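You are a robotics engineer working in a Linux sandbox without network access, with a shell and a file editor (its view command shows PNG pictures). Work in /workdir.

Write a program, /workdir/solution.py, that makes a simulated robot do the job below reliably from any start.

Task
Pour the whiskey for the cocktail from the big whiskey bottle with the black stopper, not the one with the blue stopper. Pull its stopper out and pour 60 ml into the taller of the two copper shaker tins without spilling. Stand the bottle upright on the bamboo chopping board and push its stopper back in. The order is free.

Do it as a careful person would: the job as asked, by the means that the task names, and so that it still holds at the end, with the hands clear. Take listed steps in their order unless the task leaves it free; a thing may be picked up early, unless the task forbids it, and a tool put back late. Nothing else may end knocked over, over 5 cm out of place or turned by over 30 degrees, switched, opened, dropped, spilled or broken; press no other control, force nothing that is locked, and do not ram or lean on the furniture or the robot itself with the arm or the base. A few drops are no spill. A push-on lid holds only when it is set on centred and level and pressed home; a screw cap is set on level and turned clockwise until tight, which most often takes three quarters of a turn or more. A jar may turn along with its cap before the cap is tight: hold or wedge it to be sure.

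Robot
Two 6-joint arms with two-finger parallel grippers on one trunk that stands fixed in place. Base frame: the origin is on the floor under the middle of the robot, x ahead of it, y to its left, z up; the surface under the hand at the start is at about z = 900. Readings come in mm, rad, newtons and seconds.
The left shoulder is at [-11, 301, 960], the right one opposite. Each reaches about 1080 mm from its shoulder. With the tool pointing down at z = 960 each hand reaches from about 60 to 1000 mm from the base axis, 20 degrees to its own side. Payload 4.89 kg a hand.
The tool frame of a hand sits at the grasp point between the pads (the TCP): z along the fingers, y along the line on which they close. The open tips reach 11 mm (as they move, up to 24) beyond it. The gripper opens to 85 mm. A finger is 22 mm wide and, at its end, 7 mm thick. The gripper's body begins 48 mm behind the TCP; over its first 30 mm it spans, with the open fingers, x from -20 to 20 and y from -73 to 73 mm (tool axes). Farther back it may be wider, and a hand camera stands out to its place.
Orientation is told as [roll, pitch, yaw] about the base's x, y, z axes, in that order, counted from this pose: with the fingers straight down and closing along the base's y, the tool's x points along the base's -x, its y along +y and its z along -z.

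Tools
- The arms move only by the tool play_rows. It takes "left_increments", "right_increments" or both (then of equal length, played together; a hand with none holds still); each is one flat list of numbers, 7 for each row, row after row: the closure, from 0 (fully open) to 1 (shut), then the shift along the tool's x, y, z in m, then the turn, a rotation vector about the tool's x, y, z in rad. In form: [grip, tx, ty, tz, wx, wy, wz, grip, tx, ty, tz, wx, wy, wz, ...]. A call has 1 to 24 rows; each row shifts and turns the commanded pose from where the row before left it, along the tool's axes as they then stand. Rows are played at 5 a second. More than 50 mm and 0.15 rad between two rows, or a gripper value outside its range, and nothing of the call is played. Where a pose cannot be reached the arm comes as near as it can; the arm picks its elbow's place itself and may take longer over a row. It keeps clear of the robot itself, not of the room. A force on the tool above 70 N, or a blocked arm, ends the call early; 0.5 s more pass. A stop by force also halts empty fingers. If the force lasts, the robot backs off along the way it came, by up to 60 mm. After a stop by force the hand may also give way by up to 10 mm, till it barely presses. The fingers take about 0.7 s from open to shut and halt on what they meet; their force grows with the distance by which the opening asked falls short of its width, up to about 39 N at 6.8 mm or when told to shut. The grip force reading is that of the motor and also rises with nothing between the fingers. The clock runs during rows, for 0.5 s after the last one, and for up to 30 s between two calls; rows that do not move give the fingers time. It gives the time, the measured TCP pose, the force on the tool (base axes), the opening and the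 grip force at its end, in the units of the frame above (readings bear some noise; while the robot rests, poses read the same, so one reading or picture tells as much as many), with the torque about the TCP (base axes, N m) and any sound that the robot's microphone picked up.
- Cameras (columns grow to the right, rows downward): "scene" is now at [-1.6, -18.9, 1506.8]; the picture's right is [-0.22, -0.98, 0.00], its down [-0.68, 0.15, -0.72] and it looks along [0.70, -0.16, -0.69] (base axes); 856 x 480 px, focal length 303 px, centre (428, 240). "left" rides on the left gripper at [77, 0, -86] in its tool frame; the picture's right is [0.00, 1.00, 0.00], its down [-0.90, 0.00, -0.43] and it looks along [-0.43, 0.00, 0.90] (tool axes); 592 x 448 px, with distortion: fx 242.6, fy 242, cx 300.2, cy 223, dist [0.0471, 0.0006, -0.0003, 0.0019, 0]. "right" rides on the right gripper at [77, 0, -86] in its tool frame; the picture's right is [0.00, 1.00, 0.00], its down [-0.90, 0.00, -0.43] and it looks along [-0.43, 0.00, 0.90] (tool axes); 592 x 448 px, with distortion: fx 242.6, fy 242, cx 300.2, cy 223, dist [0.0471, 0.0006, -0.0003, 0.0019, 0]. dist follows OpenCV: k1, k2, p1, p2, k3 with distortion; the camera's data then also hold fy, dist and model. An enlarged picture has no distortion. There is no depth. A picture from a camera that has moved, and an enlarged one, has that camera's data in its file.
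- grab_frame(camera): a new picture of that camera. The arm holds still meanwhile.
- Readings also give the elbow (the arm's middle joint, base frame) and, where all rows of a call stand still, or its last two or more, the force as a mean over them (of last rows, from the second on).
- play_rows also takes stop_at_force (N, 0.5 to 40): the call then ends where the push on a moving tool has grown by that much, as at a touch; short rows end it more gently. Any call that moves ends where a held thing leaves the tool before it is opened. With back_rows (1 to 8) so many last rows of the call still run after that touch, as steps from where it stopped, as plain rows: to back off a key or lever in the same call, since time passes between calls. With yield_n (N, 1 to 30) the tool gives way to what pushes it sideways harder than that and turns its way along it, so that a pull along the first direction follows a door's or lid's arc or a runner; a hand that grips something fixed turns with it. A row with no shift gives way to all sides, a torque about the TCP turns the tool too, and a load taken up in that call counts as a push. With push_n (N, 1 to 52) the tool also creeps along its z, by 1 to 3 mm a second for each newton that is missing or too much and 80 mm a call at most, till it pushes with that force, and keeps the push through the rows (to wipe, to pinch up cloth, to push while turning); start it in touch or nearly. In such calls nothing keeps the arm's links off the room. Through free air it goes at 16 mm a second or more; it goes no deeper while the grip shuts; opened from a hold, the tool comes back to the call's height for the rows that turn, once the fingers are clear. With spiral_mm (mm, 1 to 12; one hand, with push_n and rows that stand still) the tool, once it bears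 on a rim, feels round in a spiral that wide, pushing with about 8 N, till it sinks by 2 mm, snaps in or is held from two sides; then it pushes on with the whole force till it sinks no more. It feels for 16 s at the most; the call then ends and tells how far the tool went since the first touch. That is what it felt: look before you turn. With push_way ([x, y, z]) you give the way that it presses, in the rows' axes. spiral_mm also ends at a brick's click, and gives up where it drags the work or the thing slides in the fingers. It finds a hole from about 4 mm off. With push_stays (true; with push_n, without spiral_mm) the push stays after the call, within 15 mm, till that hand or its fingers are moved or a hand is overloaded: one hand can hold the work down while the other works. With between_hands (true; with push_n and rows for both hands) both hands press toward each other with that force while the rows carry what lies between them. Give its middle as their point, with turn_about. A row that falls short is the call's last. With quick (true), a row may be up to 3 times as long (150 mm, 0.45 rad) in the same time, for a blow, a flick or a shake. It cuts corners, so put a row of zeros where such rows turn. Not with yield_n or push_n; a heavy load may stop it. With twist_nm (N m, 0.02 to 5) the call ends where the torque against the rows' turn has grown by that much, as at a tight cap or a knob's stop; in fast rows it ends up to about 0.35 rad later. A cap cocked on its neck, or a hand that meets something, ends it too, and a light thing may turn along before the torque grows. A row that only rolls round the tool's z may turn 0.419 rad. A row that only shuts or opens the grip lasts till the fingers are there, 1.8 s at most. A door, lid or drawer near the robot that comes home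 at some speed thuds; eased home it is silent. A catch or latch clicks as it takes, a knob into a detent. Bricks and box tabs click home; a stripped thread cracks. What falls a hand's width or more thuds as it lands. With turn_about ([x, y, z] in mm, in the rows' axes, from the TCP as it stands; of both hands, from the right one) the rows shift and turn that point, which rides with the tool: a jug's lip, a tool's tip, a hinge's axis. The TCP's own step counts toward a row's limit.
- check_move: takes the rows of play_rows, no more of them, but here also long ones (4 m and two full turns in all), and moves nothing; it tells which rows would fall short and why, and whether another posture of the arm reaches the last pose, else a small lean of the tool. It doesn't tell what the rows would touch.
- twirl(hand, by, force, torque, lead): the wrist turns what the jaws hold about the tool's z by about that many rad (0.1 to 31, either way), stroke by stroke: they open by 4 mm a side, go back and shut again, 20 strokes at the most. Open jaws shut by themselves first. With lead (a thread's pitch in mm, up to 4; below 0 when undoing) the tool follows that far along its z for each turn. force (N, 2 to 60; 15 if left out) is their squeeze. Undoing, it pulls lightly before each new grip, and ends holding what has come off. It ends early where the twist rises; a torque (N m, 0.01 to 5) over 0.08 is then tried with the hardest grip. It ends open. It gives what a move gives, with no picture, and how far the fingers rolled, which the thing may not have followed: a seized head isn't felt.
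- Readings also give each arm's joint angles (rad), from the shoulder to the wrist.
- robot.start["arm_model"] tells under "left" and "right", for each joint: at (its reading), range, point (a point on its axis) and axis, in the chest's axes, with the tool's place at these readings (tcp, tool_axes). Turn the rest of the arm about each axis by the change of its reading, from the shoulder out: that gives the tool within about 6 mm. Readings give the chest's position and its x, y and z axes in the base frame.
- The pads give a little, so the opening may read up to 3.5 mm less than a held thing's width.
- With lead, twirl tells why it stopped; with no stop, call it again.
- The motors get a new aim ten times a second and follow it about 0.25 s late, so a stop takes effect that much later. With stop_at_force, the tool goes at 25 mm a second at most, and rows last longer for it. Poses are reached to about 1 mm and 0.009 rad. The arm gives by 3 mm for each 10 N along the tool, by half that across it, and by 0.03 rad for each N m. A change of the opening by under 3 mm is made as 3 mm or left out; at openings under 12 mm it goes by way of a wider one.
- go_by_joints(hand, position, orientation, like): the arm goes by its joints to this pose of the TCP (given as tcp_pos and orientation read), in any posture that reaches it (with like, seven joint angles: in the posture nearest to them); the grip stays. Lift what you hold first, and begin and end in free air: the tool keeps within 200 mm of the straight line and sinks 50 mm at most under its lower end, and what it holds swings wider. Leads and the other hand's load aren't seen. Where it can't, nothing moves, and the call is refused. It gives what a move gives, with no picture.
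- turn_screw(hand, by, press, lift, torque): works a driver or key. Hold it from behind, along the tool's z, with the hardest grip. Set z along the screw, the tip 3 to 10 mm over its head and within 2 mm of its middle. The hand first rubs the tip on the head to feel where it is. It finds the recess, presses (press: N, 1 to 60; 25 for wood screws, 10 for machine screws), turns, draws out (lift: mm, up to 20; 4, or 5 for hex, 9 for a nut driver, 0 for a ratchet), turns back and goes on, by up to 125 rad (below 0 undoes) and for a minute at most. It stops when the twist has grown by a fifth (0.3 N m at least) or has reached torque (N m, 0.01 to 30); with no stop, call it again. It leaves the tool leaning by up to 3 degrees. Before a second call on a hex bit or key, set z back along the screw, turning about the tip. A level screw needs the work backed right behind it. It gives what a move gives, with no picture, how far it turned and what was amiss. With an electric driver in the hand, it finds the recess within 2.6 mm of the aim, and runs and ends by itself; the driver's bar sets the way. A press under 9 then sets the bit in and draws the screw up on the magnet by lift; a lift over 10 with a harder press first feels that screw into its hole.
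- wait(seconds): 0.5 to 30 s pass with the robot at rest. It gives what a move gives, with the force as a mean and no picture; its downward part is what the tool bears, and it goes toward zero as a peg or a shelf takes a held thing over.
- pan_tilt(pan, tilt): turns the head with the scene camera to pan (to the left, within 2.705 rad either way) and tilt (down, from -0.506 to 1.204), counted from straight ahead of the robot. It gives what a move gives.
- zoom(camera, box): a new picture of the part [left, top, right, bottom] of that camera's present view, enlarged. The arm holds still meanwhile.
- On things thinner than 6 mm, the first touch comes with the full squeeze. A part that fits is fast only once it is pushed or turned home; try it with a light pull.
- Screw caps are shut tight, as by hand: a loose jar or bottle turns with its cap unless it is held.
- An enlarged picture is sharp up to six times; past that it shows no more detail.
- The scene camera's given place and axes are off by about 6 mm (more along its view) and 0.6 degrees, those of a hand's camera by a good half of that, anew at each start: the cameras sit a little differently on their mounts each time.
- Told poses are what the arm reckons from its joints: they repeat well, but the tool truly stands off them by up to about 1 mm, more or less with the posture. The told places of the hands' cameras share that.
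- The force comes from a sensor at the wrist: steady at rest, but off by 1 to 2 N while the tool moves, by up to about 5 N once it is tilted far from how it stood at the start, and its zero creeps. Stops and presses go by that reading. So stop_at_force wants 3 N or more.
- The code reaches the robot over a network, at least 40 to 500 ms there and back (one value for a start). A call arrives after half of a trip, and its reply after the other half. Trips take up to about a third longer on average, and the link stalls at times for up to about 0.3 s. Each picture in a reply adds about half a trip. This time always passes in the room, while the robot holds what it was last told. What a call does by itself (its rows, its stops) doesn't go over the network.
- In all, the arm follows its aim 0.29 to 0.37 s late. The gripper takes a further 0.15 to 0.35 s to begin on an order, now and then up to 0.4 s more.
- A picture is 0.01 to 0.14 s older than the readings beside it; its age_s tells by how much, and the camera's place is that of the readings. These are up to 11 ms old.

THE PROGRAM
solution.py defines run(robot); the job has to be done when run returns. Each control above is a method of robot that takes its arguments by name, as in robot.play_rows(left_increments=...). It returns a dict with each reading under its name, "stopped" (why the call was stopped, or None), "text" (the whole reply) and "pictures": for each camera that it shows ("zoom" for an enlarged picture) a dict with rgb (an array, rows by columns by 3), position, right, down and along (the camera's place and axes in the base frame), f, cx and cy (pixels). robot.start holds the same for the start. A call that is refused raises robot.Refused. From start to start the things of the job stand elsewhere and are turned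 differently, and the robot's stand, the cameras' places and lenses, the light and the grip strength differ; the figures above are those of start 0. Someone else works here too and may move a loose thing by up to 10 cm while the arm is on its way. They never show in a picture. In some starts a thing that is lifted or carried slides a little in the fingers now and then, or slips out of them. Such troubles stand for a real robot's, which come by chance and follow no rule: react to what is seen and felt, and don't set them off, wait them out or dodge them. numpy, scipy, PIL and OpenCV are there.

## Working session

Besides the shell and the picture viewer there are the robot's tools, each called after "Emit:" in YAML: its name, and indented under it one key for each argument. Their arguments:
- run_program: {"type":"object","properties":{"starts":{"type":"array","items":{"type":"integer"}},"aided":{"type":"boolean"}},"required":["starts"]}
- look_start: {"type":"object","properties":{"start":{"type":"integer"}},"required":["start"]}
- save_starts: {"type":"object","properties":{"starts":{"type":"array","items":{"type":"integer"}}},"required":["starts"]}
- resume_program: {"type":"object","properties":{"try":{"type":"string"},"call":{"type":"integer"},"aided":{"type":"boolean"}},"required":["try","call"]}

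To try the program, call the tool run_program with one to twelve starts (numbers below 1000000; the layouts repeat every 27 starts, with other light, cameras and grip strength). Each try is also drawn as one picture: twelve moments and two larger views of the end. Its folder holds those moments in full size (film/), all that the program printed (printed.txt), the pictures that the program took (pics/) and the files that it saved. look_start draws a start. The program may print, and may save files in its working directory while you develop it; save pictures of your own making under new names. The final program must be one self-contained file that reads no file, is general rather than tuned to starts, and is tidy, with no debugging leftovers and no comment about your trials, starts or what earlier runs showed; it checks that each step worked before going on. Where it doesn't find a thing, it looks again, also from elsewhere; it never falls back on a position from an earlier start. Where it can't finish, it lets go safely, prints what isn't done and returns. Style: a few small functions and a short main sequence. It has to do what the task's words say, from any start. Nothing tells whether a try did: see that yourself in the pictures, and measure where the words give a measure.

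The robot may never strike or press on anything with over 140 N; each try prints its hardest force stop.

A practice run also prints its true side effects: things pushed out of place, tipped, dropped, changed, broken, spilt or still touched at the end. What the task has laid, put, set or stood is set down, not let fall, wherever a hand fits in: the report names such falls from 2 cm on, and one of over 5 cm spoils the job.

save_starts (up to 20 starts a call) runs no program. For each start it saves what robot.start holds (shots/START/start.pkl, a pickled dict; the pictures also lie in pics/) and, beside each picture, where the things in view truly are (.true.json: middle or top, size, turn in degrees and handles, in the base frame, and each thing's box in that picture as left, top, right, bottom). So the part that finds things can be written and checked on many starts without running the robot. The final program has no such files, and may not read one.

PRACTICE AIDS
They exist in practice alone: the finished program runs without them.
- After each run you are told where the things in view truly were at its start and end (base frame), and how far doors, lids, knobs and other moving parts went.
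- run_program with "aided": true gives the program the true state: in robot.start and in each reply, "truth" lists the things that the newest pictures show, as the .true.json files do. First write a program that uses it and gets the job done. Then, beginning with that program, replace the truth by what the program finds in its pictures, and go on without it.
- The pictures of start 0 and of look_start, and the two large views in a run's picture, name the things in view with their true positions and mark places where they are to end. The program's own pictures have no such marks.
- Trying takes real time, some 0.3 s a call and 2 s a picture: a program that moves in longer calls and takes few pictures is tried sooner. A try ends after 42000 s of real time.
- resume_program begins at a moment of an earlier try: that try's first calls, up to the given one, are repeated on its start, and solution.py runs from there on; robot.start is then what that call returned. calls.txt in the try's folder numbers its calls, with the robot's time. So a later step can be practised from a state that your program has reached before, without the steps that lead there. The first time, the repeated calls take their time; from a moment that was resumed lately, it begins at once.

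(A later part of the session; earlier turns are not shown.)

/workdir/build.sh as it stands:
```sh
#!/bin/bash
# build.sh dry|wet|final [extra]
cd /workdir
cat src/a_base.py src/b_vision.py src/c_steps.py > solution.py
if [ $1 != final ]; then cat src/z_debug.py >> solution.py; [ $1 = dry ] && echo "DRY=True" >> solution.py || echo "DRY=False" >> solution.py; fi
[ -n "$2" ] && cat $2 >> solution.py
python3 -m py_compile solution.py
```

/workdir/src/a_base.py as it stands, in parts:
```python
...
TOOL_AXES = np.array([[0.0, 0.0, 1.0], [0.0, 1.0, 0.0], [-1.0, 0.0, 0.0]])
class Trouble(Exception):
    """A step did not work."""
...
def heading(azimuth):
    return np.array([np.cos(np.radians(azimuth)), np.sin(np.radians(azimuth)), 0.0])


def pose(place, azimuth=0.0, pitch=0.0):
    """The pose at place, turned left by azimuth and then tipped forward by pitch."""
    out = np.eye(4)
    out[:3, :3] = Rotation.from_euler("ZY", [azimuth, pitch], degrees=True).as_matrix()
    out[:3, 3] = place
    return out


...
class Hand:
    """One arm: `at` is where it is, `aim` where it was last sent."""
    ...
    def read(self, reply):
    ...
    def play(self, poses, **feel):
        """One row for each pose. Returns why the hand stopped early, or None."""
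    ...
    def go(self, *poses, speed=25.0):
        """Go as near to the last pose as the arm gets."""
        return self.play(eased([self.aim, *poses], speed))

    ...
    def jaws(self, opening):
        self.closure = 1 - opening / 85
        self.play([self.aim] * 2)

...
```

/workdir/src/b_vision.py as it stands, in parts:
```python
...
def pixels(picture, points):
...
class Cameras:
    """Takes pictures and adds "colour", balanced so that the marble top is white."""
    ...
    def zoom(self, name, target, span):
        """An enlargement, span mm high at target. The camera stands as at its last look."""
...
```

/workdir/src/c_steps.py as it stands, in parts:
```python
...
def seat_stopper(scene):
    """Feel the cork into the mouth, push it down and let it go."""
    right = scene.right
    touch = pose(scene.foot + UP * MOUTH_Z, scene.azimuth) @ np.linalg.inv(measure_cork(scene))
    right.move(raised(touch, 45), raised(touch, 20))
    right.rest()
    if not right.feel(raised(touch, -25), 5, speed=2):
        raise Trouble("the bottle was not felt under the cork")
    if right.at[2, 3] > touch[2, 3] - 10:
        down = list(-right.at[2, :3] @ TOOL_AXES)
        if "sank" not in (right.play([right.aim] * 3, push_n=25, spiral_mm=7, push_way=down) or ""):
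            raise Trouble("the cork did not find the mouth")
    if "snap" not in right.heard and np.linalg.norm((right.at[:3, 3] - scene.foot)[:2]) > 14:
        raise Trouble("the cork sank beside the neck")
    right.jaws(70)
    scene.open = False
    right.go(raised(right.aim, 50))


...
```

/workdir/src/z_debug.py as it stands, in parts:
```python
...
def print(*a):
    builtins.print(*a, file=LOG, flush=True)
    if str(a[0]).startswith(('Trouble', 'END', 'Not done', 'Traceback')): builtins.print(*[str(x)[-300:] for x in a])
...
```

```bash
cd /workdir && for d in runs/022_*; do echo "== $d"; grep -E "find_eye|locate_bottle|measure_cork|spiral|Trouble" $d/log.txt | sed -E "s/ t=[0-9.]+//; s/array//g; s/'//g; s/play_rows.*right \[/[/; s/stopped in row . \(right hand\)://" | cut -c1-150; done; grep -B12 -A3 Trouble runs/022_start53/log.txt | cut -c1-420
```

```text
== runs/022_start53
find_eye_error #4-4 [-2.7 -1.2 -5.9]
locate_bottle #45-48 (err, ([-0.4, -2. ]))
locate_bottle #92-95 (err, ([-0.8, -1.5]))
measure_cork #98-102 (tip, ([35. ,  0. , -1.2]), middle, ([18.5,  0. , -1.2]), tilt, 0.0, true, (([20.3, -0.2, -1.6]), 18))
   #106 [479.1, 1.7, 1197.3] F [6.0, 2.6, 7.7] gap 34.9 {the right tool went since the first touch: [-5.9, -3.6, 0.4]}
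Trouble: the cork did not find the mouth
locate_bottle #111-114 (err, ([ 0.2, -2.4]))
measure_cork #117-121 (tip, ([35. ,  0. , -1.3]), middle, ([18.5,  0. , -1.3]), tilt, 0.0, true, (([19.4, -0.5, -1.7]), 18))
   #125 [482.0, 4.3, 1195.8] F [0.6, -0.7, 0.8] gap 34.9 {stopped:  it sank and bears again, or is held from two sides; the commanded pose is now the 
locate_bottle #130-133 (err, ([-0.4, -1.6]))
== runs/022_start57
find_eye_error #4-4 [-0.7 -3.3 -0.5]
locate_bottle #40-43 (err, ([-1.1,  0.8]))
locate_bottle #87-90 (err, ([-1. ,  1.2]))
measure_cork #93-97 (tip, ([35. ,  0. ,  2.2]), middle, ([18.5,  0. ,  2.2]), tilt, 0.0, true, (([21.2, -0.1,  2.3]), 17))
   #101 [485.1, 40.2, 1196.6] F [1.0, 0.2, 1.8] gap 34.7 {stopped:  it sank and bears again, or is held from two sides; the commanded pose is now the 
locate_bottle #106-109 (err, ([-1.3,  0.6]))
== runs/022_start58
find_eye_error #4-4 [ 4.3 -0.   3.3]
locate_bottle #48-51 (err, ([ 3. , -1.6]))
locate_bottle #100-103 (err, ([ 2.5, -1.9]))
measure_cork #106-110 (tip, ([35. ,  0. , -2.9]), middle, ([18.5,  0. , -3.2]), tilt, -1.0, true, (([19.8,  0.9, -3.2]), 17))
   #114 [489.2, 41.9, 1197.0] F [-0.5, 0.9, 3.2] gap 34.6 {stopped:  it sank and bears again, or is held from two sides; the commanded pose is now the
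locate_bottle #124-127 (err, ([ 1.7, -1. ]))
== runs/022_start59
find_eye_error #4-4 [-4.9  0.3 -0.5]
locate_bottle #47-50 (err, ([ 0.9, -0.8]))
locate_bottle #104-107 (err, ([-0.3,  0.5]))
measure_cork #110-114 (tip, ([35. ,  0. , -0.9]), middle, ([18.5,  0. , -0.9]), tilt, 0.0, true, (([17.4,  0.2, -1.3]), 15))
   #118 [490.8, 60.8, 1194.9] F [1.8, 5.2, 9.0] gap 34.4 {the right tool went since the first touch: [-2.4, -2.8, 0.3]}
Trouble: the cork did not find the mouth
locate_bottle #123-126 (err, ([ 0. , -0.2]))
measure_cork #129-133 (tip, ([35. ,  0. , -4.7]), middle, ([18.5,  0. , -4.7]), tilt, 0.0, true, (([19.8,  0.7, -4.9]), 13))
   #137 [495.0, 58.1, 1195.6] F [-0.2, 0.2, 2.0] gap 34.4 {stopped:  it sank and bears again, or is held from two sides; the commanded pose is now the
locate_bottle #142-145 (err, ([ 0.3, -1.2]))
== runs/022_start61
find_eye_error #4-4 [ 2.4  4.  -1.8]
locate_bottle #47-50 (err, ([ 2.8, -1.7]))
locate_bottle #110-113 (err, ([ 1.7, -0.7]))
measure_cork #116-120 (tip, ([35.,  0., -3.]), middle, ([18.5,  0. , -3. ]), tilt, 0.0, true, (([20. ,  0.5, -3.3]), 17))
   #124 [483.8, 54.7, 1196.5] F [-0.7, -0.6, 1.8] gap 34.4 {stopped:  it sank and bears again, or is held from two sides; the commanded pose is now th
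locate_bottle #129-132 (err, ([ 0.8, -0.6]))
== runs/022_start62
find_eye_error #4-4 [-1.4 -0.8  0.9]
locate_bottle #45-48 (err, ([-0.7, -0.5]))
locate_bottle #97-100 (err, ([-0.1, -1.1]))
measure_cork #103-107 (tip, ([35. ,  0. , -0.3]), middle, ([18.5,  0. , -0.4]), tilt, -0.5, true, (([19.3,  0.9, -1.3]), 18))
   #111 [485.5, 60.1, 1196.7] F [0.9, 0.2, 2.2] gap 34.8 {stopped:  it sank and bears again, or is held from two sides; the commanded pose is now the 
locate_bottle #121-124 (err, ([-1.1, -0.4]))
== runs/022_start63
find_eye_error #4-4 [ 1.3 -1.8 -0.7]
locate_bottle #54-57 (err, ([ 0.7, -1.5]))
locate_bottle #101-104 (err, ([ 1.5, -1.5]))
measure_cork #107-111 (tip, ([35.,  0., -1.]), middle, ([18.5,  0. , -1. ]), tilt, 0.0, true, (([20.5,  0.2, -1.8]), 17))
locate_bottle #124-127 (err, ([ 0.8, -1.1]))
== runs/022_start64
find_eye_error #4-4 [-1.8  4.9 -2.8]
Trouble: the bottle has been moved
find_eye_error #55-55 [-2.5  5.4 -3. ]
locate_bottle #96-99 (err, ([0.7, 0.7]))
locate_bottle #146-149 (err, ([0.3, 1.5]))
measure_cork #152-156 (tip, ([35. ,  0. ,  1.4]), middle, ([18.5,  0. ,  2. ]), tilt, 2.0, true, (([16.7, -0. ,  1.8]), 22))
   #160 [483.8, 56.9, 1188.8] F [-0.8, -0.1, 0.7] gap 34.0 {stopped:  it sank and bears again, or is held from two sides; the commanded pose is now th
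locate_bottle #165-168 (err, ([ 1.2, -1.3]))
== runs/022_start65
find_eye_error #4-4 [-4.2  0.4 -3.9]
locate_bottle #46-49 (err, ([-0.9, -0.8]))
locate_bottle #93-96 (err, ([-1.1, -0.7]))
measure_cork #99-103 (tip, ([35. ,  0. , -0.2]), middle, ([18.5,  0. , -0.2]), tilt, 0.0, true, (([20.4, -0.1,  0.1]), 17))
locate_bottle #116-119 (err, ([-1.4, -2.2]))
== runs/022_start67
find_eye_error #4-4 [-10.6   0.7 -11.2]
locate_bottle #46-49 (err, ([0. , 1.9]))
locate_bottle #98-101 (err, ([0.2, 1.1]))
measure_cork #104-108 (tip, ([35. ,  0. ,  1.9]), middle, ([18.5,  0. ,  1.9]), tilt, 0.0, true, (([19.1, -0.6,  1.6]), 17))
   #112 [489.4, 10.9, 1196.9] F [6.5, 0.1, 8.7] gap 34.9 {the right tool went since the first touch: [-4.7, -3.5, 0.4]}
Trouble: the cork did not find the mouth
locate_bottle #117-120 (err, ([0.3, 0.4]))
measure_cork #123-127 (tip, ([35. ,  0. ,  1.7]), middle, ([18.5,  0. ,  1.7]), tilt, 0.0, true, (([19.3,  0. ,  1.7]), 18))
   #131 [493.7, 12.9, 1195.2] F [0.8, -0.8, -0.8] gap 34.9 {stopped:  it sank and bears again, or is held from two sides; the commanded pose is now th
locate_bottle #136-139 (err, ([-0.4,  1. ]))
read_ullage #79-84 t=132.0 ('ullage', 113.24, 'ml', 0.4, 'hold', array([ 8.5,  0.2, 37.6]), 'true', array([ 8.3, -0.1, 31.5]))
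   #87 t=142.5 play_rows {'stop_at_force': 5} left [475.1, 23.6, 1044.4] F [2.0, 4.7, -13.3] gap 56.9 {}
   #88 t=146.1 play_rows {'stop_at_force': 5} left [475.4, 23.6, 1020.5] F [1.8, 5.0, -11.9] gap 56.9 {'stopped': 'stopped in row 15 touch'}
set_down #84-92 t=153.0 
sight_bottle #93-95 t=154.8 (2.5, 'err', array([-0.8, -1.5]), ([485.0, 7.0, 1047.0], 120.0, 0))
locate_bottle #92-95 t=154.8 ('err', array([-0.8, -1.5]))
   #97 t=161.0 play_rows {'stop_at_force': 5} left [473.5, 24.1, 1022.4] F [2.4, 4.8, -3.0] gap 85.3 {}
   shut left 56.9 [ 3.6  6.1 -2.7]
   #100 t=164.6 in left [10.6 -1.3 31. ] tilt 0 yaw 120.0 gap 56.9
measure_cork #98-102 t=169.5 ('tip', array([35. ,  0. , -1.2]), 'middle', array([18.5,  0. , -1.2]), 'tilt', 0.0, 'true', (array([20.3, -0.2, -1.6]), 18))
   #105 t=177.4 play_rows {'stop_at_force': 5} right [485.4, 4.8, 1212.3] F [0.4, -0.5, 0.1] gap 34.9 {'stopped': 'stopped in row 13 touch'}
   #106 t=196.1 play_rows {'push_n': 25, 'spiral_mm': 7} right [479.1, 1.7, 1197.3] F [6.0, 2.6, 7.7] gap 34.9 {'the right tool went since the first touch': [-5.9, -3.6, 0.4]}
Trouble: the cork did not find the mouth
   shut left 56.9 [ 0.5  4.2 -2.7]
sight_bottle #112-114 t=209.4 (2.1, 'err', array([ 0.2, -2.4]), ([483.0, 6.0, 1047.0], 120.0, 0))
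locate_bottle #111-114 t=209.4 ('err', array([ 0.2, -2.4]))
```

```bash
cd /workdir && python3 - <<'E'
def sub(s,a,b):
    assert s.count(a)==1,(a,s.count(a)); return s.replace(a,b)
p='src/c_steps.py'; s=open(p).read()
old=s[s.index("    if right.at[2, 3] > touch[2, 3] - 10:"):s.index('    if "snap" not in right.heard and np')]
s=sub(s,old,'''    down, inside = list(-right.at[2, :3] @ TOOL_AXES), touch[2, 3] - 10
    for push in ({"push_n": 9}, {"push_n": 25, "spiral_mm": 7}):
        if right.at[2, 3] > inside:
            right.play([right.aim] * 6, push_way=down, **push)
    if right.at[2, 3] > inside:
        raise Trouble("the cork did not find the mouth")
''')
open(p,'w').write(s)
E
grep -B6 -A5 Trouble runs/022_start64/log.txt | cut -c1-160; ./build.sh dry
```

```text
choose_place #33-36 t=46.8 (array([488.,  51., 918.]), -80, -11.0)
   #40 t=61.5 play_rows {'stop_at_force': 5} left [484.6, 51.3, 1182.1] F [-0.4, 0.7, -11.4] gap 29.2 {}
   #41 t=64.9 play_rows {'stop_at_force': 5} left [484.2, 51.1, 1162.6] F [-0.5, 0.7, -8.7] gap 29.2 {'stopped': 'stopped in row 14 touch'}
   #44 t=69.8 play_rows {} left [483.0, 51.5, 1162.8] F [-0.2, 1.9, 0.4] gap 85.1 {'heard': 'pop'}
set_down #36-45 t=71.7 
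sight_bottle #46-48 t=75.7 (44.1, 'err', array([1. , 1.7]), ([476.0, 92.0, 1047.0], 107.0, 0))
Trouble: the bottle has been moved
find_eye_error #55-55 t=89.6 [-2.5  5.4 -3. ]
survey #55-58 t=91.1 ('err', array([14.,  2.]), [array([ 795., -203.,  900.]), array([ 605., -140.,  900.])])
plan_neck_grip #59-60 t=93.1 (-45, 30)
sight_bottle #61-63 t=97.0 (21.9, 'err', array([ 2.7, -3.3]), ([476.0, 92.0, 1047.0], 107.0, 0))
plan_neck_grip #63-64 t=97.0 (-45, 30)
```

Emit:
run_program:
  starts: [67,53,59,66,68,69,70,72]
  aided: true

```text
start 67: the program ran to its end; ended at 213 s after 124 calls; force stops 0; side effects: none; picture: runs/023_start67/film.png
truly, at the start (base frame, mm): rye whiskey bottle middle [840.0, -114.0, 1029.0], turned 85.0 degrees; large copper shaker tin middle [450.0, -285.0, 988.0], turned -125.0 degrees; chopping board top [578.0, 93.0, 918.0], turned 88.0 degrees; bitters cap middle [620.0, -195.0, 1062.0], turned 112.0 degrees; part-peeled orange middle [591.0, 138.0, 955.0], turned 90.0 degrees; half-lifted orange peel middle [618.0, 113.0, 968.0], turned 90.0 degrees
truly, at the end (base frame, mm): rye whiskey bottle middle [495.0, 11.0, 1047.0], turned 115.0 degrees; large copper shaker tin middle [450.0, -285.0, 988.0], turned -125.0 degrees; chopping board top [578.0, 93.0, 918.0], turned 88.0 degrees; cork stopper middle [495.0, 11.0, 1176.0], turned 114.0 degrees; part-peeled orange middle [591.0, 138.0, 955.0], turned 90.0 degrees; half-lifted orange peel middle [618.0, 113.0, 968.0], turned 90.0 degrees; bamboo chopping board middle [578.0, 93.0, 909.0], turned 88.0 degrees; orange peel middle [651.0, 102.0, 923.0]; torn orange end middle [532.0, -117.0, 917.0], turned 90.0 degrees; bitters cap middle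 [620.0, -195.0, 1062.0], turned 112.0 degrees; bitters bottle middle [620.0, -195.0, 984.0], turned 112.0 degrees; small copper shaker tin middle [475.0, -615.0, 964.0], turned 90.0 degrees; tall copper jigger middle [600.0, -565.0, 961.0], turned 90.0 degrees
truly, parts that move: syrup pump slides from 0 (shut) to 13 (open) mm: -0 at the start, -0 to -0 on the way, -0 at the end
END poured -0.1 heard snap ([495.0, 11.0, 1176.0], 0)

start 53: the program ran to its end; ended at 203 s after 118 calls; force stops 0; side effects: none; picture: runs/023_start53/film.png
truly, at the start (base frame, mm): rye whiskey bottle middle [846.0, -81.0, 1029.0], turned 160.0 degrees; large copper shaker tin middle [500.0, -239.0, 988.0], turned 157.0 degrees; chopping board top [578.0, 92.0, 918.0], turned 88.0 degrees; bitters cap middle [620.0, -196.0, 1062.0], turned 112.0 degrees; bitters bottle middle [620.0, -196.0, 984.0], turned 112.0 degrees; torn orange end middle [532.0, -117.0, 917.0], turned 90.0 degrees; cork stopper middle [804.0, -259.0, 1158.0], turned 142.0 degrees; gilt glass mug middle [636.0, -394.0, 946.0], turned 18.0 degrees; part-peeled orange middle [591.0, 137.0, 955.0], turned 90.0 degrees
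truly, at the end (base frame, mm): rye whiskey bottle middle [482.0, 6.0, 1047.0], turned 119.0 degrees; large copper shaker tin middle [500.0, -239.0, 988.0], turned 157.0 degrees; chopping board top [578.0, 92.0, 918.0], turned 88.0 degrees; cork stopper middle [482.0, 6.0, 1176.0], turned 119.0 degrees; part-peeled orange middle [591.0, 137.0, 955.0], turned 90.0 degrees; half-lifted orange peel middle [618.0, 113.0, 968.0], turned 90.0 degrees; bamboo chopping board middle [578.0, 92.0, 909.0], turned 88.0 degrees; orange peel middle [651.0, 102.0, 923.0]; bitters cap middle [620.0, -196.0, 1062.0], turned 112.0 degrees; bitters bottle middle [620.0, -196.0, 984.0], turned 112.0 degrees; small copper shaker tin middle [475.0, -615.0, 964.0], turned 90.0 degrees; tall copper jigger middle [600.0, -565.0, 961.0], turned 90.0 degrees
truly, parts that move: syrup pump slides from 0 (shut) to 13 (open) mm: -0 at the start, -0 to -0 on the way, -0 at the end
END poured 0.3 heard snap ([482.0, 6.0, 1176.0], 0)

start 59: the program ran to its end; ended at 259 s after 132 calls; force stops 0; side effects: none; picture: runs/023_start59/film.png
truly, at the start (base frame, mm): rye whiskey bottle middle [767.0, -93.0, 1029.0], turned 177.0 degrees; large copper shaker tin middle [470.0, -189.0, 988.0], turned 19.0 degrees; chopping board top [578.0, 142.0, 918.0], turned 88.0 degrees; bitters cap middle [620.0, -146.0, 1062.0], turned 112.0 degrees; bitters bottle middle [620.0, -146.0, 984.0], turned 112.0 degrees; part-peeled orange middle [591.0, 187.0, 955.0], turned 90.0 degrees; half-lifted orange peel middle [618.0, 163.0, 968.0], turned 90.0 degrees; gilt rocks glass middle [485.0, -450.0, 946.0], turned 110.0 degrees; cork stopper middle [767.0, -93.0, 1158.0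], turned 177.0 degrees; cork stopper middle [804.0, -209.0, 1158.0], turned 142.0 degrees; gilt glass mug middle [636.0, -344.0, 946.0], turned 18.0 degrees; bamboo chopping board middle [578.0, 142.0, 909.0], turned 88.0 degrees; torn orange end middle [532.0, -67.0, 917.0], turned 90.0 degrees
truly, at the end (base frame, mm): rye whiskey bottle middle [526.0, 54.0, 1047.0], turned 130.0 degrees; large copper shaker tin middle [470.0, -189.0, 988.0], turned 19.0 degrees; cork stopper middle [526.0, 54.0, 1176.0], turned 138.0 degrees; part-peeled orange middle [591.0, 187.0, 955.0], turned 90.0 degrees; half-lifted orange peel middle [618.0, 163.0, 968.0], turned 90.0 degrees; bamboo chopping board middle [578.0, 142.0, 909.0], turned 88.0 degrees; orange peel middle [651.0, 152.0, 923.0]; torn orange end middle [532.0, -67.0, 917.0], turned 90.0 degrees; bitters cap middle [620.0, -146.0, 1062.0], turned 112.0 degrees; bitters bottle middle [620.0, -146.0, 984.0], turned 112.0 degrees; small copper shaker tin middle [475.0, -565.0, 964.0], turned 90.0 degrees; tall copper jigger middle [600.0, -515.0, 961.0], turned 90.0 degrees; black muddler middle [590.0, -625.0, 1004.0], turned 90.0 degrees
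truly, parts that move: syrup pump slides from 0 (shut) to 13 (open) mm: -0 at the start, -0 to -0 on the way, -0 at the end
END poured -0.4 heard snap ([526.0, 54.0, 1176.0], 0)

start 66: the program ran to its end; ended at 241 s after 124 calls; force stops 0; side effects: none; picture: runs/023_start66/film.png
truly, at the start (base frame, mm): rye whiskey bottle middle [827.0, -10.0, 1029.0], turned -129.0 degrees; large copper shaker tin middle [449.0, -295.0, 988.0], turned -104.0 degrees; chopping board top [578.0, 92.0, 918.0], turned 88.0 degrees; bitters cap middle [620.0, -196.0, 1062.0], turned 112.0 degrees; part-peeled orange middle [591.0, 137.0, 955.0], turned 90.0 degrees; half-lifted orange peel middle [618.0, 113.0, 968.0], turned 90.0 degrees; bamboo chopping board middle [578.0, 92.0, 909.0], turned 88.0 degrees; torn orange end middle [532.0, -117.0, 917.0], turned 90.0 degrees; bitters bottle middle [620.0, -196.0, 984.0], turned 112.0 degrees
truly, at the end (base frame, mm): rye whiskey bottle middle [493.0, 3.0, 1047.0], turned -90.0 degrees; large copper shaker tin middle [449.0, -295.0, 988.0], turned -104.0 degrees; chopping board top [578.0, 92.0, 918.0], turned 88.0 degrees; cork stopper middle [493.0, 3.0, 1176.0], turned -91.0 degrees; part-peeled orange middle [591.0, 137.0, 955.0], turned 90.0 degrees; half-lifted orange peel middle [618.0, 113.0, 968.0], turned 90.0 degrees; bamboo chopping board middle [578.0, 92.0, 909.0], turned 88.0 degrees; orange peel middle [651.0, 101.0, 923.0]; torn orange end middle [532.0, -117.0, 917.0], turned 90.0 degrees; bitters cap middle [620.0, -196.0, 1062.0], turned 112.0 degrees; bitters bottle middle [620.0, -196.0, 984.0], turned 112.0 degrees; small copper shaker tin middle [475.0, -615.0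, 964.0], turned 90.0 degrees; tall copper jigger middle [600.0, -565.0, 961.0], turned 90.0 degrees
truly, parts that move: syrup pump slides from 0 (shut) to 13 (open) mm: -0 at the start, -0 to -0 on the way, -0 at the end
END poured 0.6 heard snap ([493.0, 3.0, 1176.0], 0)

start 68: the program ran to its end; ended at 215 s after 113 calls; force stops 0; side effects: none; picture: runs/023_start68/film.png
truly, at the start (base frame, mm): rye whiskey bottle middle [723.0, -96.0, 1029.0], turned 7.0 degrees; large copper shaker tin middle [412.0, -244.0, 988.0], turned 21.0 degrees; chopping board top [478.0, 93.0, 918.0], turned 88.0 degrees; bitters cap middle [520.0, -195.0, 1062.0], turned 112.0 degrees; half-lifted orange peel middle [518.0, 113.0, 968.0], turned 90.0 degrees; part-peeled orange middle [491.0, 137.0, 955.0], turned 90.0 degrees; bamboo chopping board middle [478.0, 93.0, 909.0], turned 88.0 degrees; bitters bottle middle [520.0, -195.0, 984.0], turned 112.0 degrees; cork stopper middle [723.0, -96.0, 1158.0], turned 7.0 degrees; orange peel middle [551.0, 102.0, 923.0]; cork stopper middle [704.0, -258.0, 1158.0], turned 142.0 degrees; torn orange end middle [432.0, -117.0, 917.0], turned 90.0 degrees
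truly, at the end (base frame, mm): rye whiskey bottle middle [480.0, 11.0, 1047.0], turned -51.0 degrees; large copper shaker tin middle [412.0, -244.0, 988.0], turned 21.0 degrees; cork stopper middle [480.0, 11.0, 1176.0], turned -50.0 degrees; half-lifted orange peel middle [518.0, 113.0, 968.0], turned 90.0 degrees; part-peeled orange middle [491.0, 138.0, 955.0], turned 90.0 degrees; bamboo chopping board middle [478.0, 93.0, 909.0], turned 88.0 degrees; orange peel middle [551.0, 102.0, 923.0]; torn orange end middle [432.0, -117.0, 917.0], turned 90.0 degrees; bitters cap middle [520.0, -195.0, 1062.0], turned 112.0 degrees; bitters bottle middle [520.0, -195.0, 984.0], turned 112.0 degrees; cork stopper middle [704.0, -258.0, 1158.0], turned 142.0 degrees; tall copper jigger middle [500.0, -565.0, 961.0], turned 90.0 degrees; black muddler middle [490.0, -675.0, 1004.0], turned 90.0 degrees
truly, parts that move: syrup pump slides from 0 (shut) to 13 (open) mm: -0 at the start, -0 to -0 on the way, -0 at the end
END poured 2.7 heard snap ([480.0, 11.0, 1176.0], 0)

start 69: the program ran to its end; ended at 246 s after 118 calls; force stops 0; side effects: none; picture: runs/023_start69/film.png
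truly, at the start (base frame, mm): rye whiskey bottle middle [650.0, -89.0, 1029.0], turned 129.0 degrees; large copper shaker tin middle [422.0, -133.0, 988.0], turned -46.0 degrees; chopping board top [528.0, 192.0, 918.0], turned 88.0 degrees; bitters cap middle [570.0, -96.0, 1062.0], turned 112.0 degrees; cork stopper middle [650.0, -89.0, 1158.0], turned 129.0 degrees; cork stopper middle [754.0, -159.0, 1158.0], turned 142.0 degrees; gilt rocks glass middle [435.0, -400.0, 946.0], turned 110.0 degrees; bitters bottle middle [570.0, -96.0, 984.0], turned 112.0 degrees; gilt glass mug middle [586.0, -294.0, 946.0], turned 18.0 degrees; tall copper jigger middle [550.0, -465.0, 961.0], turned 90.0 degrees; small copper shaker tin middle [425.0, -515.0, 964.0], turned 90.0 degrees; half-lifted orange peel middle [568.0, 213.0, 968.0], turned 90.0 degrees; part-peeled orange middle [541.0, 237.0, 955.0], turned 90.0 degrees; torn orange end middle [482.0, -17.0, 917.0], turned 90.0 degrees
truly, at the end (base frame, mm): rye whiskey bottle middle [486.0, 100.0, 1047.0], turned 120.0 degrees; large copper shaker tin middle [422.0, -133.0, 988.0], turned -46.0 degrees; cork stopper middle [486.0, 100.0, 1176.0], turned 120.0 degrees; part-peeled orange middle [541.0, 237.0, 955.0], turned 90.0 degrees; half-lifted orange peel middle [568.0, 213.0, 968.0], turned 90.0 degrees; bamboo chopping board middle [528.0, 192.0, 909.0], turned 88.0 degrees; orange peel middle [601.0, 201.0, 923.0]; torn orange end middle [482.0, -17.0, 917.0], turned 90.0 degrees; bitters cap middle [570.0, -96.0, 1062.0], turned 112.0 degrees; bitters bottle middle [570.0, -96.0, 984.0], turned 112.0 degrees; black muddler middle [540.0, -575.0, 1004.0], turned 90.0 degrees; small copper shaker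 tin middle [425.0, -515.0, 964.0], turned 90.0 degrees; tall copper jigger middle [550.0, -465.0, 961.0], turned 90.0 degrees
END poured -0.3 heard snap ([486.0, 100.0, 1176.0], 0)

start 70: the program ran to its end; ended at 423 s after 239 calls; force stops 0; side effects: none; picture: runs/023_start70/film.png
truly, at the start (base frame, mm): rye whiskey bottle middle [794.0, -12.0, 1029.0], turned 6.0 degrees; large copper shaker tin middle [456.0, -272.0, 988.0], turned 95.0 degrees; chopping board top [528.0, 143.0, 918.0], turned 88.0 degrees; bitters cap middle [570.0, -145.0, 1062.0], turned 112.0 degrees; cork stopper middle [754.0, -208.0, 1158.0], turned 142.0 degrees; bitters bottle middle [570.0, -145.0, 984.0], turned 112.0 degrees; gilt glass mug middle [587.0, -344.0, 946.0], turned 18.0 degrees; gilt rocks glass middle [435.0, -450.0, 946.0], turned 110.0 degrees; torn orange end middle [482.0, -67.0, 917.0], turned 90.0 degrees; half-lifted orange peel middle [568.0, 163.0, 968.0], turned 90.0 degrees; part-peeled orange middle [541.0, 187.0, 955.0], turned 90.0 degrees; tall copper jigger middle [550.0, -515.0, 961.0], turned 90.0 degrees
truly, at the end (base frame, mm): rye whiskey bottle middle [486.0, 37.0, 1047.0], turned -61.0 degrees; large copper shaker tin middle [456.0, -272.0, 988.0], turned 95.0 degrees; cork stopper middle [486.0, 37.0, 1176.0], turned -69.0 degrees; half-lifted orange peel middle [568.0, 163.0, 968.0], turned 90.0 degrees; bamboo chopping board middle [528.0, 143.0, 909.0], turned 88.0 degrees; orange peel middle [601.0, 152.0, 923.0]; torn orange end middle [482.0, -67.0, 917.0], turned 90.0 degrees; bitters cap middle [570.0, -145.0, 1062.0], turned 112.0 degrees; bitters bottle middle [570.0, -145.0, 984.0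], turned 112.0 degrees; tall copper jigger middle [550.0, -515.0, 961.0], turned 90.0 degrees; black muddler middle [540.0, -625.0, 1004.0], turned 90.0 degrees; small copper shaker tin middle [425.0, -565.0, 964.0], turned 90.0 degrees; cork stopper middle [754.0, -208.0, 1158.0], turned 142.0 degrees
truly, parts that move: syrup pump slides from 0 (shut) to 13 (open) mm: -0 at the start, -0 to -0 on the way, -0 at the end
Trouble: the bottle has been moved
Trouble: the bottle has slid far in the fingers
Trouble: the bottle has slid far in the fingers
END poured 0.4 heard snap ([486.0, 37.0, 1176.0], 0)

start 72: the program ran to its end; ended at 239 s after 121 calls; force stops 0; side effects: none; picture: runs/023_start72/film.png
truly, at the start (base frame, mm): rye whiskey bottle middle [600.0, -89.0, 1029.0], turned 129.0 degrees; large copper shaker tin middle [367.0, -189.0, 988.0], turned 37.0 degrees; chopping board top [478.0, 192.0, 918.0], turned 88.0 degrees; bitters cap middle [520.0, -96.0, 1062.0], turned 112.0 degrees; cork stopper middle [600.0, -89.0, 1158.0], turned 129.0 degrees; cork stopper middle [704.0, -159.0, 1158.0], turned 142.0 degrees; bitters bottle middle [520.0, -96.0, 984.0], turned 112.0 degrees; half-lifted orange peel middle [518.0, 213.0, 968.0], turned 90.0 degrees; gilt rocks glass middle [385.0, -400.0, 946.0], turned 110.0 degrees; part-peeled orange middle [491.0, 237.0, 955.0], turned 90.0 degrees; gilt glass mug middle [536.0, -294.0, 946.0], turned 18.0 degrees; torn orange end middle [432.0, -17.0, 917.0], turned 90.0 degrees
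truly, at the end (base frame, mm): rye whiskey bottle middle [427.0, 103.0, 1047.0], turned 115.0 degrees; large copper shaker tin middle [367.0, -189.0, 988.0], turned 37.0 degrees; cork stopper middle [427.0, 103.0, 1176.0], turned 106.0 degrees; part-peeled orange middle [491.0, 237.0, 955.0], turned 90.0 degrees; half-lifted orange peel middle [518.0, 213.0, 968.0], turned 90.0 degrees; bamboo chopping board middle [478.0, 192.0, 909.0], turned 88.0 degrees; orange peel middle [551.0, 201.0, 923.0]; torn orange end middle [432.0, -17.0, 917.0], turned 90.0 degrees; bitters cap middle [520.0, -96.0, 1062.0], turned 112.0 degrees; bitters bottle middle [520.0, -96.0, 984.0], turned 112.0 degrees; black muddler middle [490.0, -575.0, 1004.0], turned 90.0 degrees; tall copper jigger middle [500.0, -465.0, 961.0], turned 90.0 degrees; small copper shaker tin middle [375.0, -515.0, 964.0], turned 90.0 degrees; cork stopper middle [704.0, -159.0, 1158.0], turned 142.0 degrees
truly, parts that move: syrup pump slides from 0 (shut) to 13 (open) mm: -0 at the start, -0 to -0 on the way, -0 at the end
END poured -1.8 heard snap ([427.0, 103.0, 1176.0], 0)
```

```bash
cd /workdir && grep -vE "outline|view_err" runs/022_start64/log.txt | sed -n '4,11p;22,48p' | sed -E "s/array//g; s/'//g" | cut -c1-150; echo ======; grep -vE "outline|view_err|tin_stays|plan_neck|survey|find_eye" runs/023_start70/log.txt | sed -n '4,62p' | sed -E "s/array//g; s/'//g" | cut -c1-150
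```

```text
sight_bottle #10-12 t=14.4 (17.6, err, ([ 1.5, -1.9]), ([846.0, -5.0, 1029.0], 66.0, 0))
plan_neck_grip #12-13 t=14.4 (-45, 30)
sight_bottle #14-16 t=16.3 (1.8, err, ([ 2.7, -3.2]), ([846.0, -5.0, 1029.0], 66.0, 0))
sight_bottle #17-19 t=18.6 (3.4, err, ([ 0.6, -0.6]), ([846.0, -5.0, 1029.0], 66.0, 0))
   #21 t=23.2 play_rows {stop_at_force: 6} left [845.2, -4.5, 1134.0] F [-1.9, 0.4, -0.6] gap 70.4 {}
   shut left 29.2 [-1.8  0.8 -0.5]
   #27 t=32.6 in left [ 54.7   1.5 -90.1] tilt 1 yaw 66.0 gap 29.2
   #29 t=38.1 in left [ 56.4   1.  -95.7] tilt 0 yaw 91.0 gap 29.2
plan_neck_grip #59-60 t=93.1 (-45, 30)
sight_bottle #61-63 t=97.0 (21.9, err, ([ 2.7, -3.3]), ([476.0, 92.0, 1047.0], 107.0, 0))
plan_neck_grip #63-64 t=97.0 (-45, 30)
sight_bottle #65-67 t=98.8 (0.6, err, ([ 3.1, -3.7]), ([476.0, 92.0, 1047.0], 107.0, 0))
sight_bottle #68-70 t=101.1 (3.9, err, ([ 0.8, -0.6]), ([476.0, 92.0, 1047.0], 107.0, 0))
   #72 t=105.9 play_rows {stop_at_force: 6} left [474.0, 92.1, 1152.3] F [-1.3, 0.9, -0.4] gap 70.0 {}
   shut left 29.2 [-0.7  1.7  0. ]
   #78 t=114.7 in left [ 53.9   1.5 -90.2] tilt 1 yaw 107.0 gap 29.2
measure_turn #76-84 t=124.2 (-29.0, true, -28.0)
choose_place #84-87 t=125.8 (([488.,  51., 918.]), -60, -31.0)
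   #91 t=139.7 play_rows {stop_at_force: 5} left [486.0, 52.1, 1182.4] F [-0.5, 0.4, -12.6] gap 29.2 {}
   #92 t=144.1 play_rows {stop_at_force: 5} left [486.1, 51.5, 1152.5] F [-1.3, 0.8, -8.7] gap 29.2 {stopped: stopped in row 19 touch}
set_down #87-96 t=151.6 
sight_bottle #97-99 t=154.1 (3.0, err, ([0.7, 0.7]), ([486.0, 53.0, 1047.0], 122.0, 0))
locate_bottle #96-99 t=154.1 (err, ([0.7, 0.7]))
   #101 t=160.6 play_rows {stop_at_force: 5} left [477.5, 71.6, 1021.0] F [-1.5, 1.1, -0.9] gap 85.1 {}
   shut left 57.2 [-3.6  0.5  1.1]
   #104 t=170.1 play_rows {stop_at_force: 6} right [487.2, 53.7, 1196.0] F [0.4, 0.8, 0.2] gap 70.4 {}
   shut right 34.4 [0.6 0.6 0.5]
draw_stopper #52-107 t=180.8 
   #109 t=182.1 in left [10.7  0.1 32.6] tilt 0 yaw 120.0 gap 57.2
   #109 t=182.1 in right [18.7  0.2  1.2] tilt 5 yaw -171.0 gap 34.0
tin_stays #110-111 t=184.2 (True, err, ([-2.5,  5. ]))
read_ullage #116-121 t=196.7 (ullage, 88.87, ml, 0.0, hold, ([ 7.3, -0.2, 30.7]), true, ([10.7,  0.1, 32.3]))
   #123 t=200.8 in left [17.3  0.3 27.7] tilt 51 yaw 89.0 gap 56.9
tin_stays #122-123 t=200.8 (True, err, ([-2.5,  5. ]))
find_lean #127-127 t=205.6 (lean, 0.3, believed, 67.93, true, ([455.0, -133.0, 1068.0], 88.0, 69))
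======
   shut left 29.3 [-0.1  1.3  0.6]
   #23 t=31.1 in left [ 54.5  -0.  -93. ] tilt 0 yaw 4.0 gap 28.8
   #25 t=35.5 in left [  52.9    0.2 -100.2] tilt 1 yaw 28.0 gap 28.8
measure_turn #21-29 t=42.9 (49.0, true, 48.0)
choose_place #29-35 t=44.6 (([488.,  42., 918.]), -35, -84.0)
   #38 t=55.9 play_rows {stop_at_force: 5} left [487.0, 44.5, 1182.1] F [0.3, 0.2, -9.2] gap 28.8 {}
   #39 t=59.4 play_rows {stop_at_force: 5} left [487.4, 44.7, 1161.4] F [-0.1, 0.6, -6.6] gap 28.8 {stopped: stopped in row 15 touch}
set_down #35-43 t=66.8 
sight_bottle #44-46 t=70.0 (31.5, err, ([ 0.8, -0.9]), ([457.0, 52.0, 1047.0], -34.0, 0))
Trouble: the bottle has been moved
sight_bottle #59-61 t=90.5 (23.0, err, ([ 3.8, -3.8]), ([457.0, 52.0, 1047.0], -34.0, 0))
sight_bottle #63-65 t=92.4 (1.3, err, ([ 4.9, -4.6]), ([457.0, 52.0, 1047.0], -34.0, 0))
sight_bottle #66-68 t=94.9 (2.9, err, ([ 2.7, -2.6]), ([457.0, 52.0, 1047.0], -34.0, 0))
   #70 t=100.0 play_rows {stop_at_force: 6} left [458.5, 52.1, 1151.8] F [-0.6, 0.3, -0.1] gap 70.4 {}
   shut left 29.3 [-1.4 -0.4  0.2]
   #76 t=108.6 in left [ 52.3   0.2 -90.5] tilt 0 yaw -34.0 gap 28.8
measure_turn #74-82 t=118.6 (12.0, true, 11.0)
choose_place #82-85 t=120.3 (([488.,  42., 918.]), -60, -72.0)
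   #88 t=131.8 play_rows {stop_at_force: 5} left [487.5, 45.5, 1182.2] F [-0.5, 1.0, -8.7] gap 28.8 {}
   #89 t=136.3 play_rows {stop_at_force: 5} left [487.7, 45.6, 1152.1] F [0.1, -0.1, -6.8] gap 28.8 {stopped: stopped in row 19 touch}
set_down #85-93 t=144.1 
sight_bottle #94-96 t=146.1 (2.0, err, ([-0.1, -1. ]), ([488.0, 45.0, 1047.0], -61.0, 0))
locate_bottle #93-96 t=146.1 (err, ([-0.1, -1. ]))
   #98 t=152.8 play_rows {stop_at_force: 5} left [477.3, 62.6, 1022.5] F [-0.9, 0.7, 0.7] gap 85.3 {}
   shut left 56.8 [-0.6  0.5  1.7]
   #101 t=162.8 play_rows {stop_at_force: 6} right [487.6, 43.7, 1196.4] F [-0.1, 0.6, 0.3] gap 70.4 {}
   shut right 34.9 [0.1 0.6 0.3]
   #103 t=169.1 play_rows {} right [487.5, 43.2, 1241.7] F [-0.4, 0.2, -0.8] gap 34.9 {heard: pop}
draw_stopper #50-104 t=173.9 
   #106 t=175.3 in left [10.3 -0.4 31.1] tilt 0 yaw -60.0 gap 56.8
   #106 t=175.3 in right [20.2  0.7 -1.1] tilt 6 yaw -9.0 gap 34.4
   #112 t=184.8 in left [16.9  0.3  5.9] tilt 0 yaw -60.0 gap 56.8
read_ullage #113-123 t=195.9 (ullage, 121.09, ml, 0.0, hold, ([13.8,  0.4,  3.8]), true, ([17.2, -0.1,  6.5]))
find_lean #129-129 t=206.4 (lean, -0.2, believed, 67.95, true, ([451.0, -138.0, 1074.0], -91.0, 68))
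tip #130 start 85.48 beyond 4.34 poured 0.0
Trouble: the bottle has slid far in the fingers
   shut left 56.8 [-0.4  0.4 -9.4]
   #143 t=238.6 play_rows {stop_at_force: 5} left [479.0, 56.5, 1233.8] F [-0.7, 0.5, -9.4] gap 56.8 {}
   #144 t=244.2 play_rows {stop_at_force: 5} left [478.6, 56.9, 1113.6] F [-0.5, 1.0, -9.5] gap 56.8 {}
   #145 t=246.6 play_rows {stop_at_force: 5} left [478.5, 56.8, 1078.5] F [-0.5, 0.5, -9.5] gap 56.8 {}
   #146 t=249.8 play_rows {stop_at_force: 5} left [478.1, 56.4, 1060.0] F [-0.8, 0.7, -7.1] gap 56.8 {stopped: stopped in row 13 touch}
set_down #140-150 t=257.4 
sight_bottle #151-153 t=259.2 (3.5, err, ([ 0.2, -1.3]), ([485.0, 43.0, 1047.0], -60.0, 0))
locate_bottle #150-153 t=259.2 (err, ([ 0.2, -1.3]))
   #155 t=265.9 play_rows {stop_at_force: 5} left [475.5, 59.6, 1022.2] F [-1.0, 0.4, 0.3] gap 85.3 {}
   shut left 56.8 [-1.3  0.2  1.1]
   #158 t=269.9 in left [ 9.3  0.1 30.8] tilt 0 yaw -60.0 gap 56.8
   #164 t=278.2 in left [16.4  0.4 10.8] tilt 0 yaw -60.0 gap 56.8
   #168 t=284.0 in left [18.  -0.   4.6] tilt 1 yaw -90.0 gap 56.8
Trouble: the bottle has slid far in the fingers
   shut left 56.8 [-0.4  0.3 -9.5]
   #181 t=304.3 play_rows {stop_at_force: 5} left [478.5, 54.2, 1234.2] F [-0.9, 0.6, -9.4] gap 56.8 {}
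   #182 t=309.9 play_rows {stop_at_force: 5} left [478.5, 54.7, 1114.7] F [-0.8, 0.1, -9.3] gap 56.8 {}
   #183 t=313.3 play_rows {stop_at_force: 5} left [478.6, 54.6, 1079.4] F [-0.9, 0.7, -9.1] gap 56.8 {}
   #184 t=317.6 play_rows {stop_at_force: 5} left [478.5, 54.7, 1050.3] F [-1.5, 1.0, -7.2] gap 56.8 {stopped: stopped in row 19 touch}
set_down #178-188 t=324.7 
sight_bottle #189-191 t=326.5 (3.8, err, ([ 0.1, -1.6]), ([487.0, 40.0, 1047.0], -61.0, 0))
locate_bottle #188-191 t=326.5 (err, ([ 0.1, -1.6]))
   #193 t=334.1 play_rows {stop_at_force: 5} left [476.4, 57.7, 1022.2] F [-1.1, 0.4, 0.4] gap 85.3 {}
```

```bash
cd /workdir && sed -n 38,45p runs/023_start70/calls.txt | tr '\n' ';'; cat > /tmp/extra.py <<'E'

def run(robot):
    L = Hand(robot, 'left'); L.closure = 1
    robot.pan_tilt(pan=0.09, tilt=0.7); C = Cameras(robot) if robot.start.get('pictures') else None
    def shot(tag):
        p = robot.grab_frame(camera='scene'); t = [(x['centre'], x['tilt']) for x in p['truth'] if x['name'] in ('rye whiskey bottle',)]
        u, v = pixels(p['pictures']['scene'], [487, 45, 1150])
        z = robot.zoom(camera='scene', box=[int(u - 71), int(v - 40), int(u + 71), int(v + 40)])
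        builtins.print(tag, L.at[:3, 3], L.gap, L.force, t, L.heard)
    shot('held')
    for o in (34, 45, 85):
        L.jaws(o); shot(o)
    L.go(pose(-heading(-84) * 80) @ L.aim); shot('back')
E
./build.sh dry /tmp/extra.py
```

```text
38 55.9 s play_rows;39 59.4 s play_rows;40 60.8 s play_rows;41 62.0 s wait;42 64.8 s play_rows;43 66.8 s play_rows;44 70.0 s play_rows;45 70.1 s grab_frame;
```

Emit:
resume_program:
  try: "023_start70"
  call: 41
  aided: true

```text
start 70: the program ran to its end; ended at 74 s after 15 calls; force stops 0; side effects: none; picture: runs/024_start70/film.png
truly, at the start (base frame, mm): rye whiskey bottle middle [794.0, -12.0, 1029.0], turned 6.0 degrees; large copper shaker tin middle [456.0, -272.0, 988.0], turned 95.0 degrees; chopping board top [528.0, 143.0, 918.0], turned 88.0 degrees; bitters cap middle [570.0, -145.0, 1062.0], turned 112.0 degrees; cork stopper middle [754.0, -208.0, 1158.0], turned 142.0 degrees; bitters bottle middle [570.0, -145.0, 984.0], turned 112.0 degrees; gilt glass mug middle [587.0, -344.0, 946.0], turned 18.0 degrees; gilt rocks glass middle [435.0, -450.0, 946.0], turned 110.0 degrees; torn orange end middle [482.0, -67.0, 917.0], turned 90.0 degrees; half-lifted orange peel middle [568.0, 163.0, 968.0], turned 90.0 degrees; part-peeled orange middle [541.0, 187.0, 955.0], turned 90.0 degrees; tall copper jigger middle [550.0, -515.0, 961.0], turned 90.0 degrees
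truly, at the end (base frame, mm): rye whiskey bottle middle [487.0, 51.0, 1047.0], turned -35.0 degrees; large copper shaker tin middle [456.0, -272.0, 988.0], turned 95.0 degrees; chopping board top [528.0, 143.0, 918.0], turned 88.0 degrees; cork stopper middle [487.0, 51.0, 1176.0], turned -35.0 degrees; half-lifted orange peel middle [568.0, 163.0, 968.0], turned 90.0 degrees; part-peeled orange middle [541.0, 187.0, 955.0], turned 90.0 degrees; bamboo chopping board middle [528.0, 143.0, 909.0], turned 88.0 degrees; orange peel middle [601.0, 152.0, 923.0]; bitters cap middle [570.0, -145.0, 1062.0], turned 112.0 degrees; torn orange end middle [482.0, -67.0, 917.0], turned 90.0 degrees; bitters bottle middle [570.0, -145.0, 984.0], turned 112.0 degrees; tall copper jigger middle [550.0, -515.0, 961.0], turned 90.0 degrees; black muddler middle [540.0, -625.0, 1004.0], turned 90.0 degrees; small copper shaker tin middle [425.0, -565.0, 964.0], turned 90.0 degrees; cork stopper middle [754.0, -208.0, 1158.0], turned 142.0 degrees
truly, parts that move: syrup pump slides from 0 (shut) to 13 (open) mm: -0 at the start, -0 to -0 on the way, -0 at the end
held [ 487.4   44.7 1161.3] 28.8 [-0.7  1.6 -0.3] [([487.0, 48.0, 1048.0], 1)] 
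34 [ 487.8   45.3 1160.8] 34.4 [-0.3  1.3 -4.1] [([486.0, 49.0, 1048.0], 1)] 
45 [ 488.1   45.1 1160.7] 45.2 [ 0.5  0.5 -4.2] [([483.0, 49.0, 1049.0], 2)] 
85 [ 488.3   45.3 1160.2] 85.3 [0.  0.5 0.3] [([487.0, 51.0, 1047.0], 0)] 
back [ 479.   124.  1159.1] 85.3 [0.  0.1 0.8] [([487.0, 51.0, 1047.0], 0)]
```

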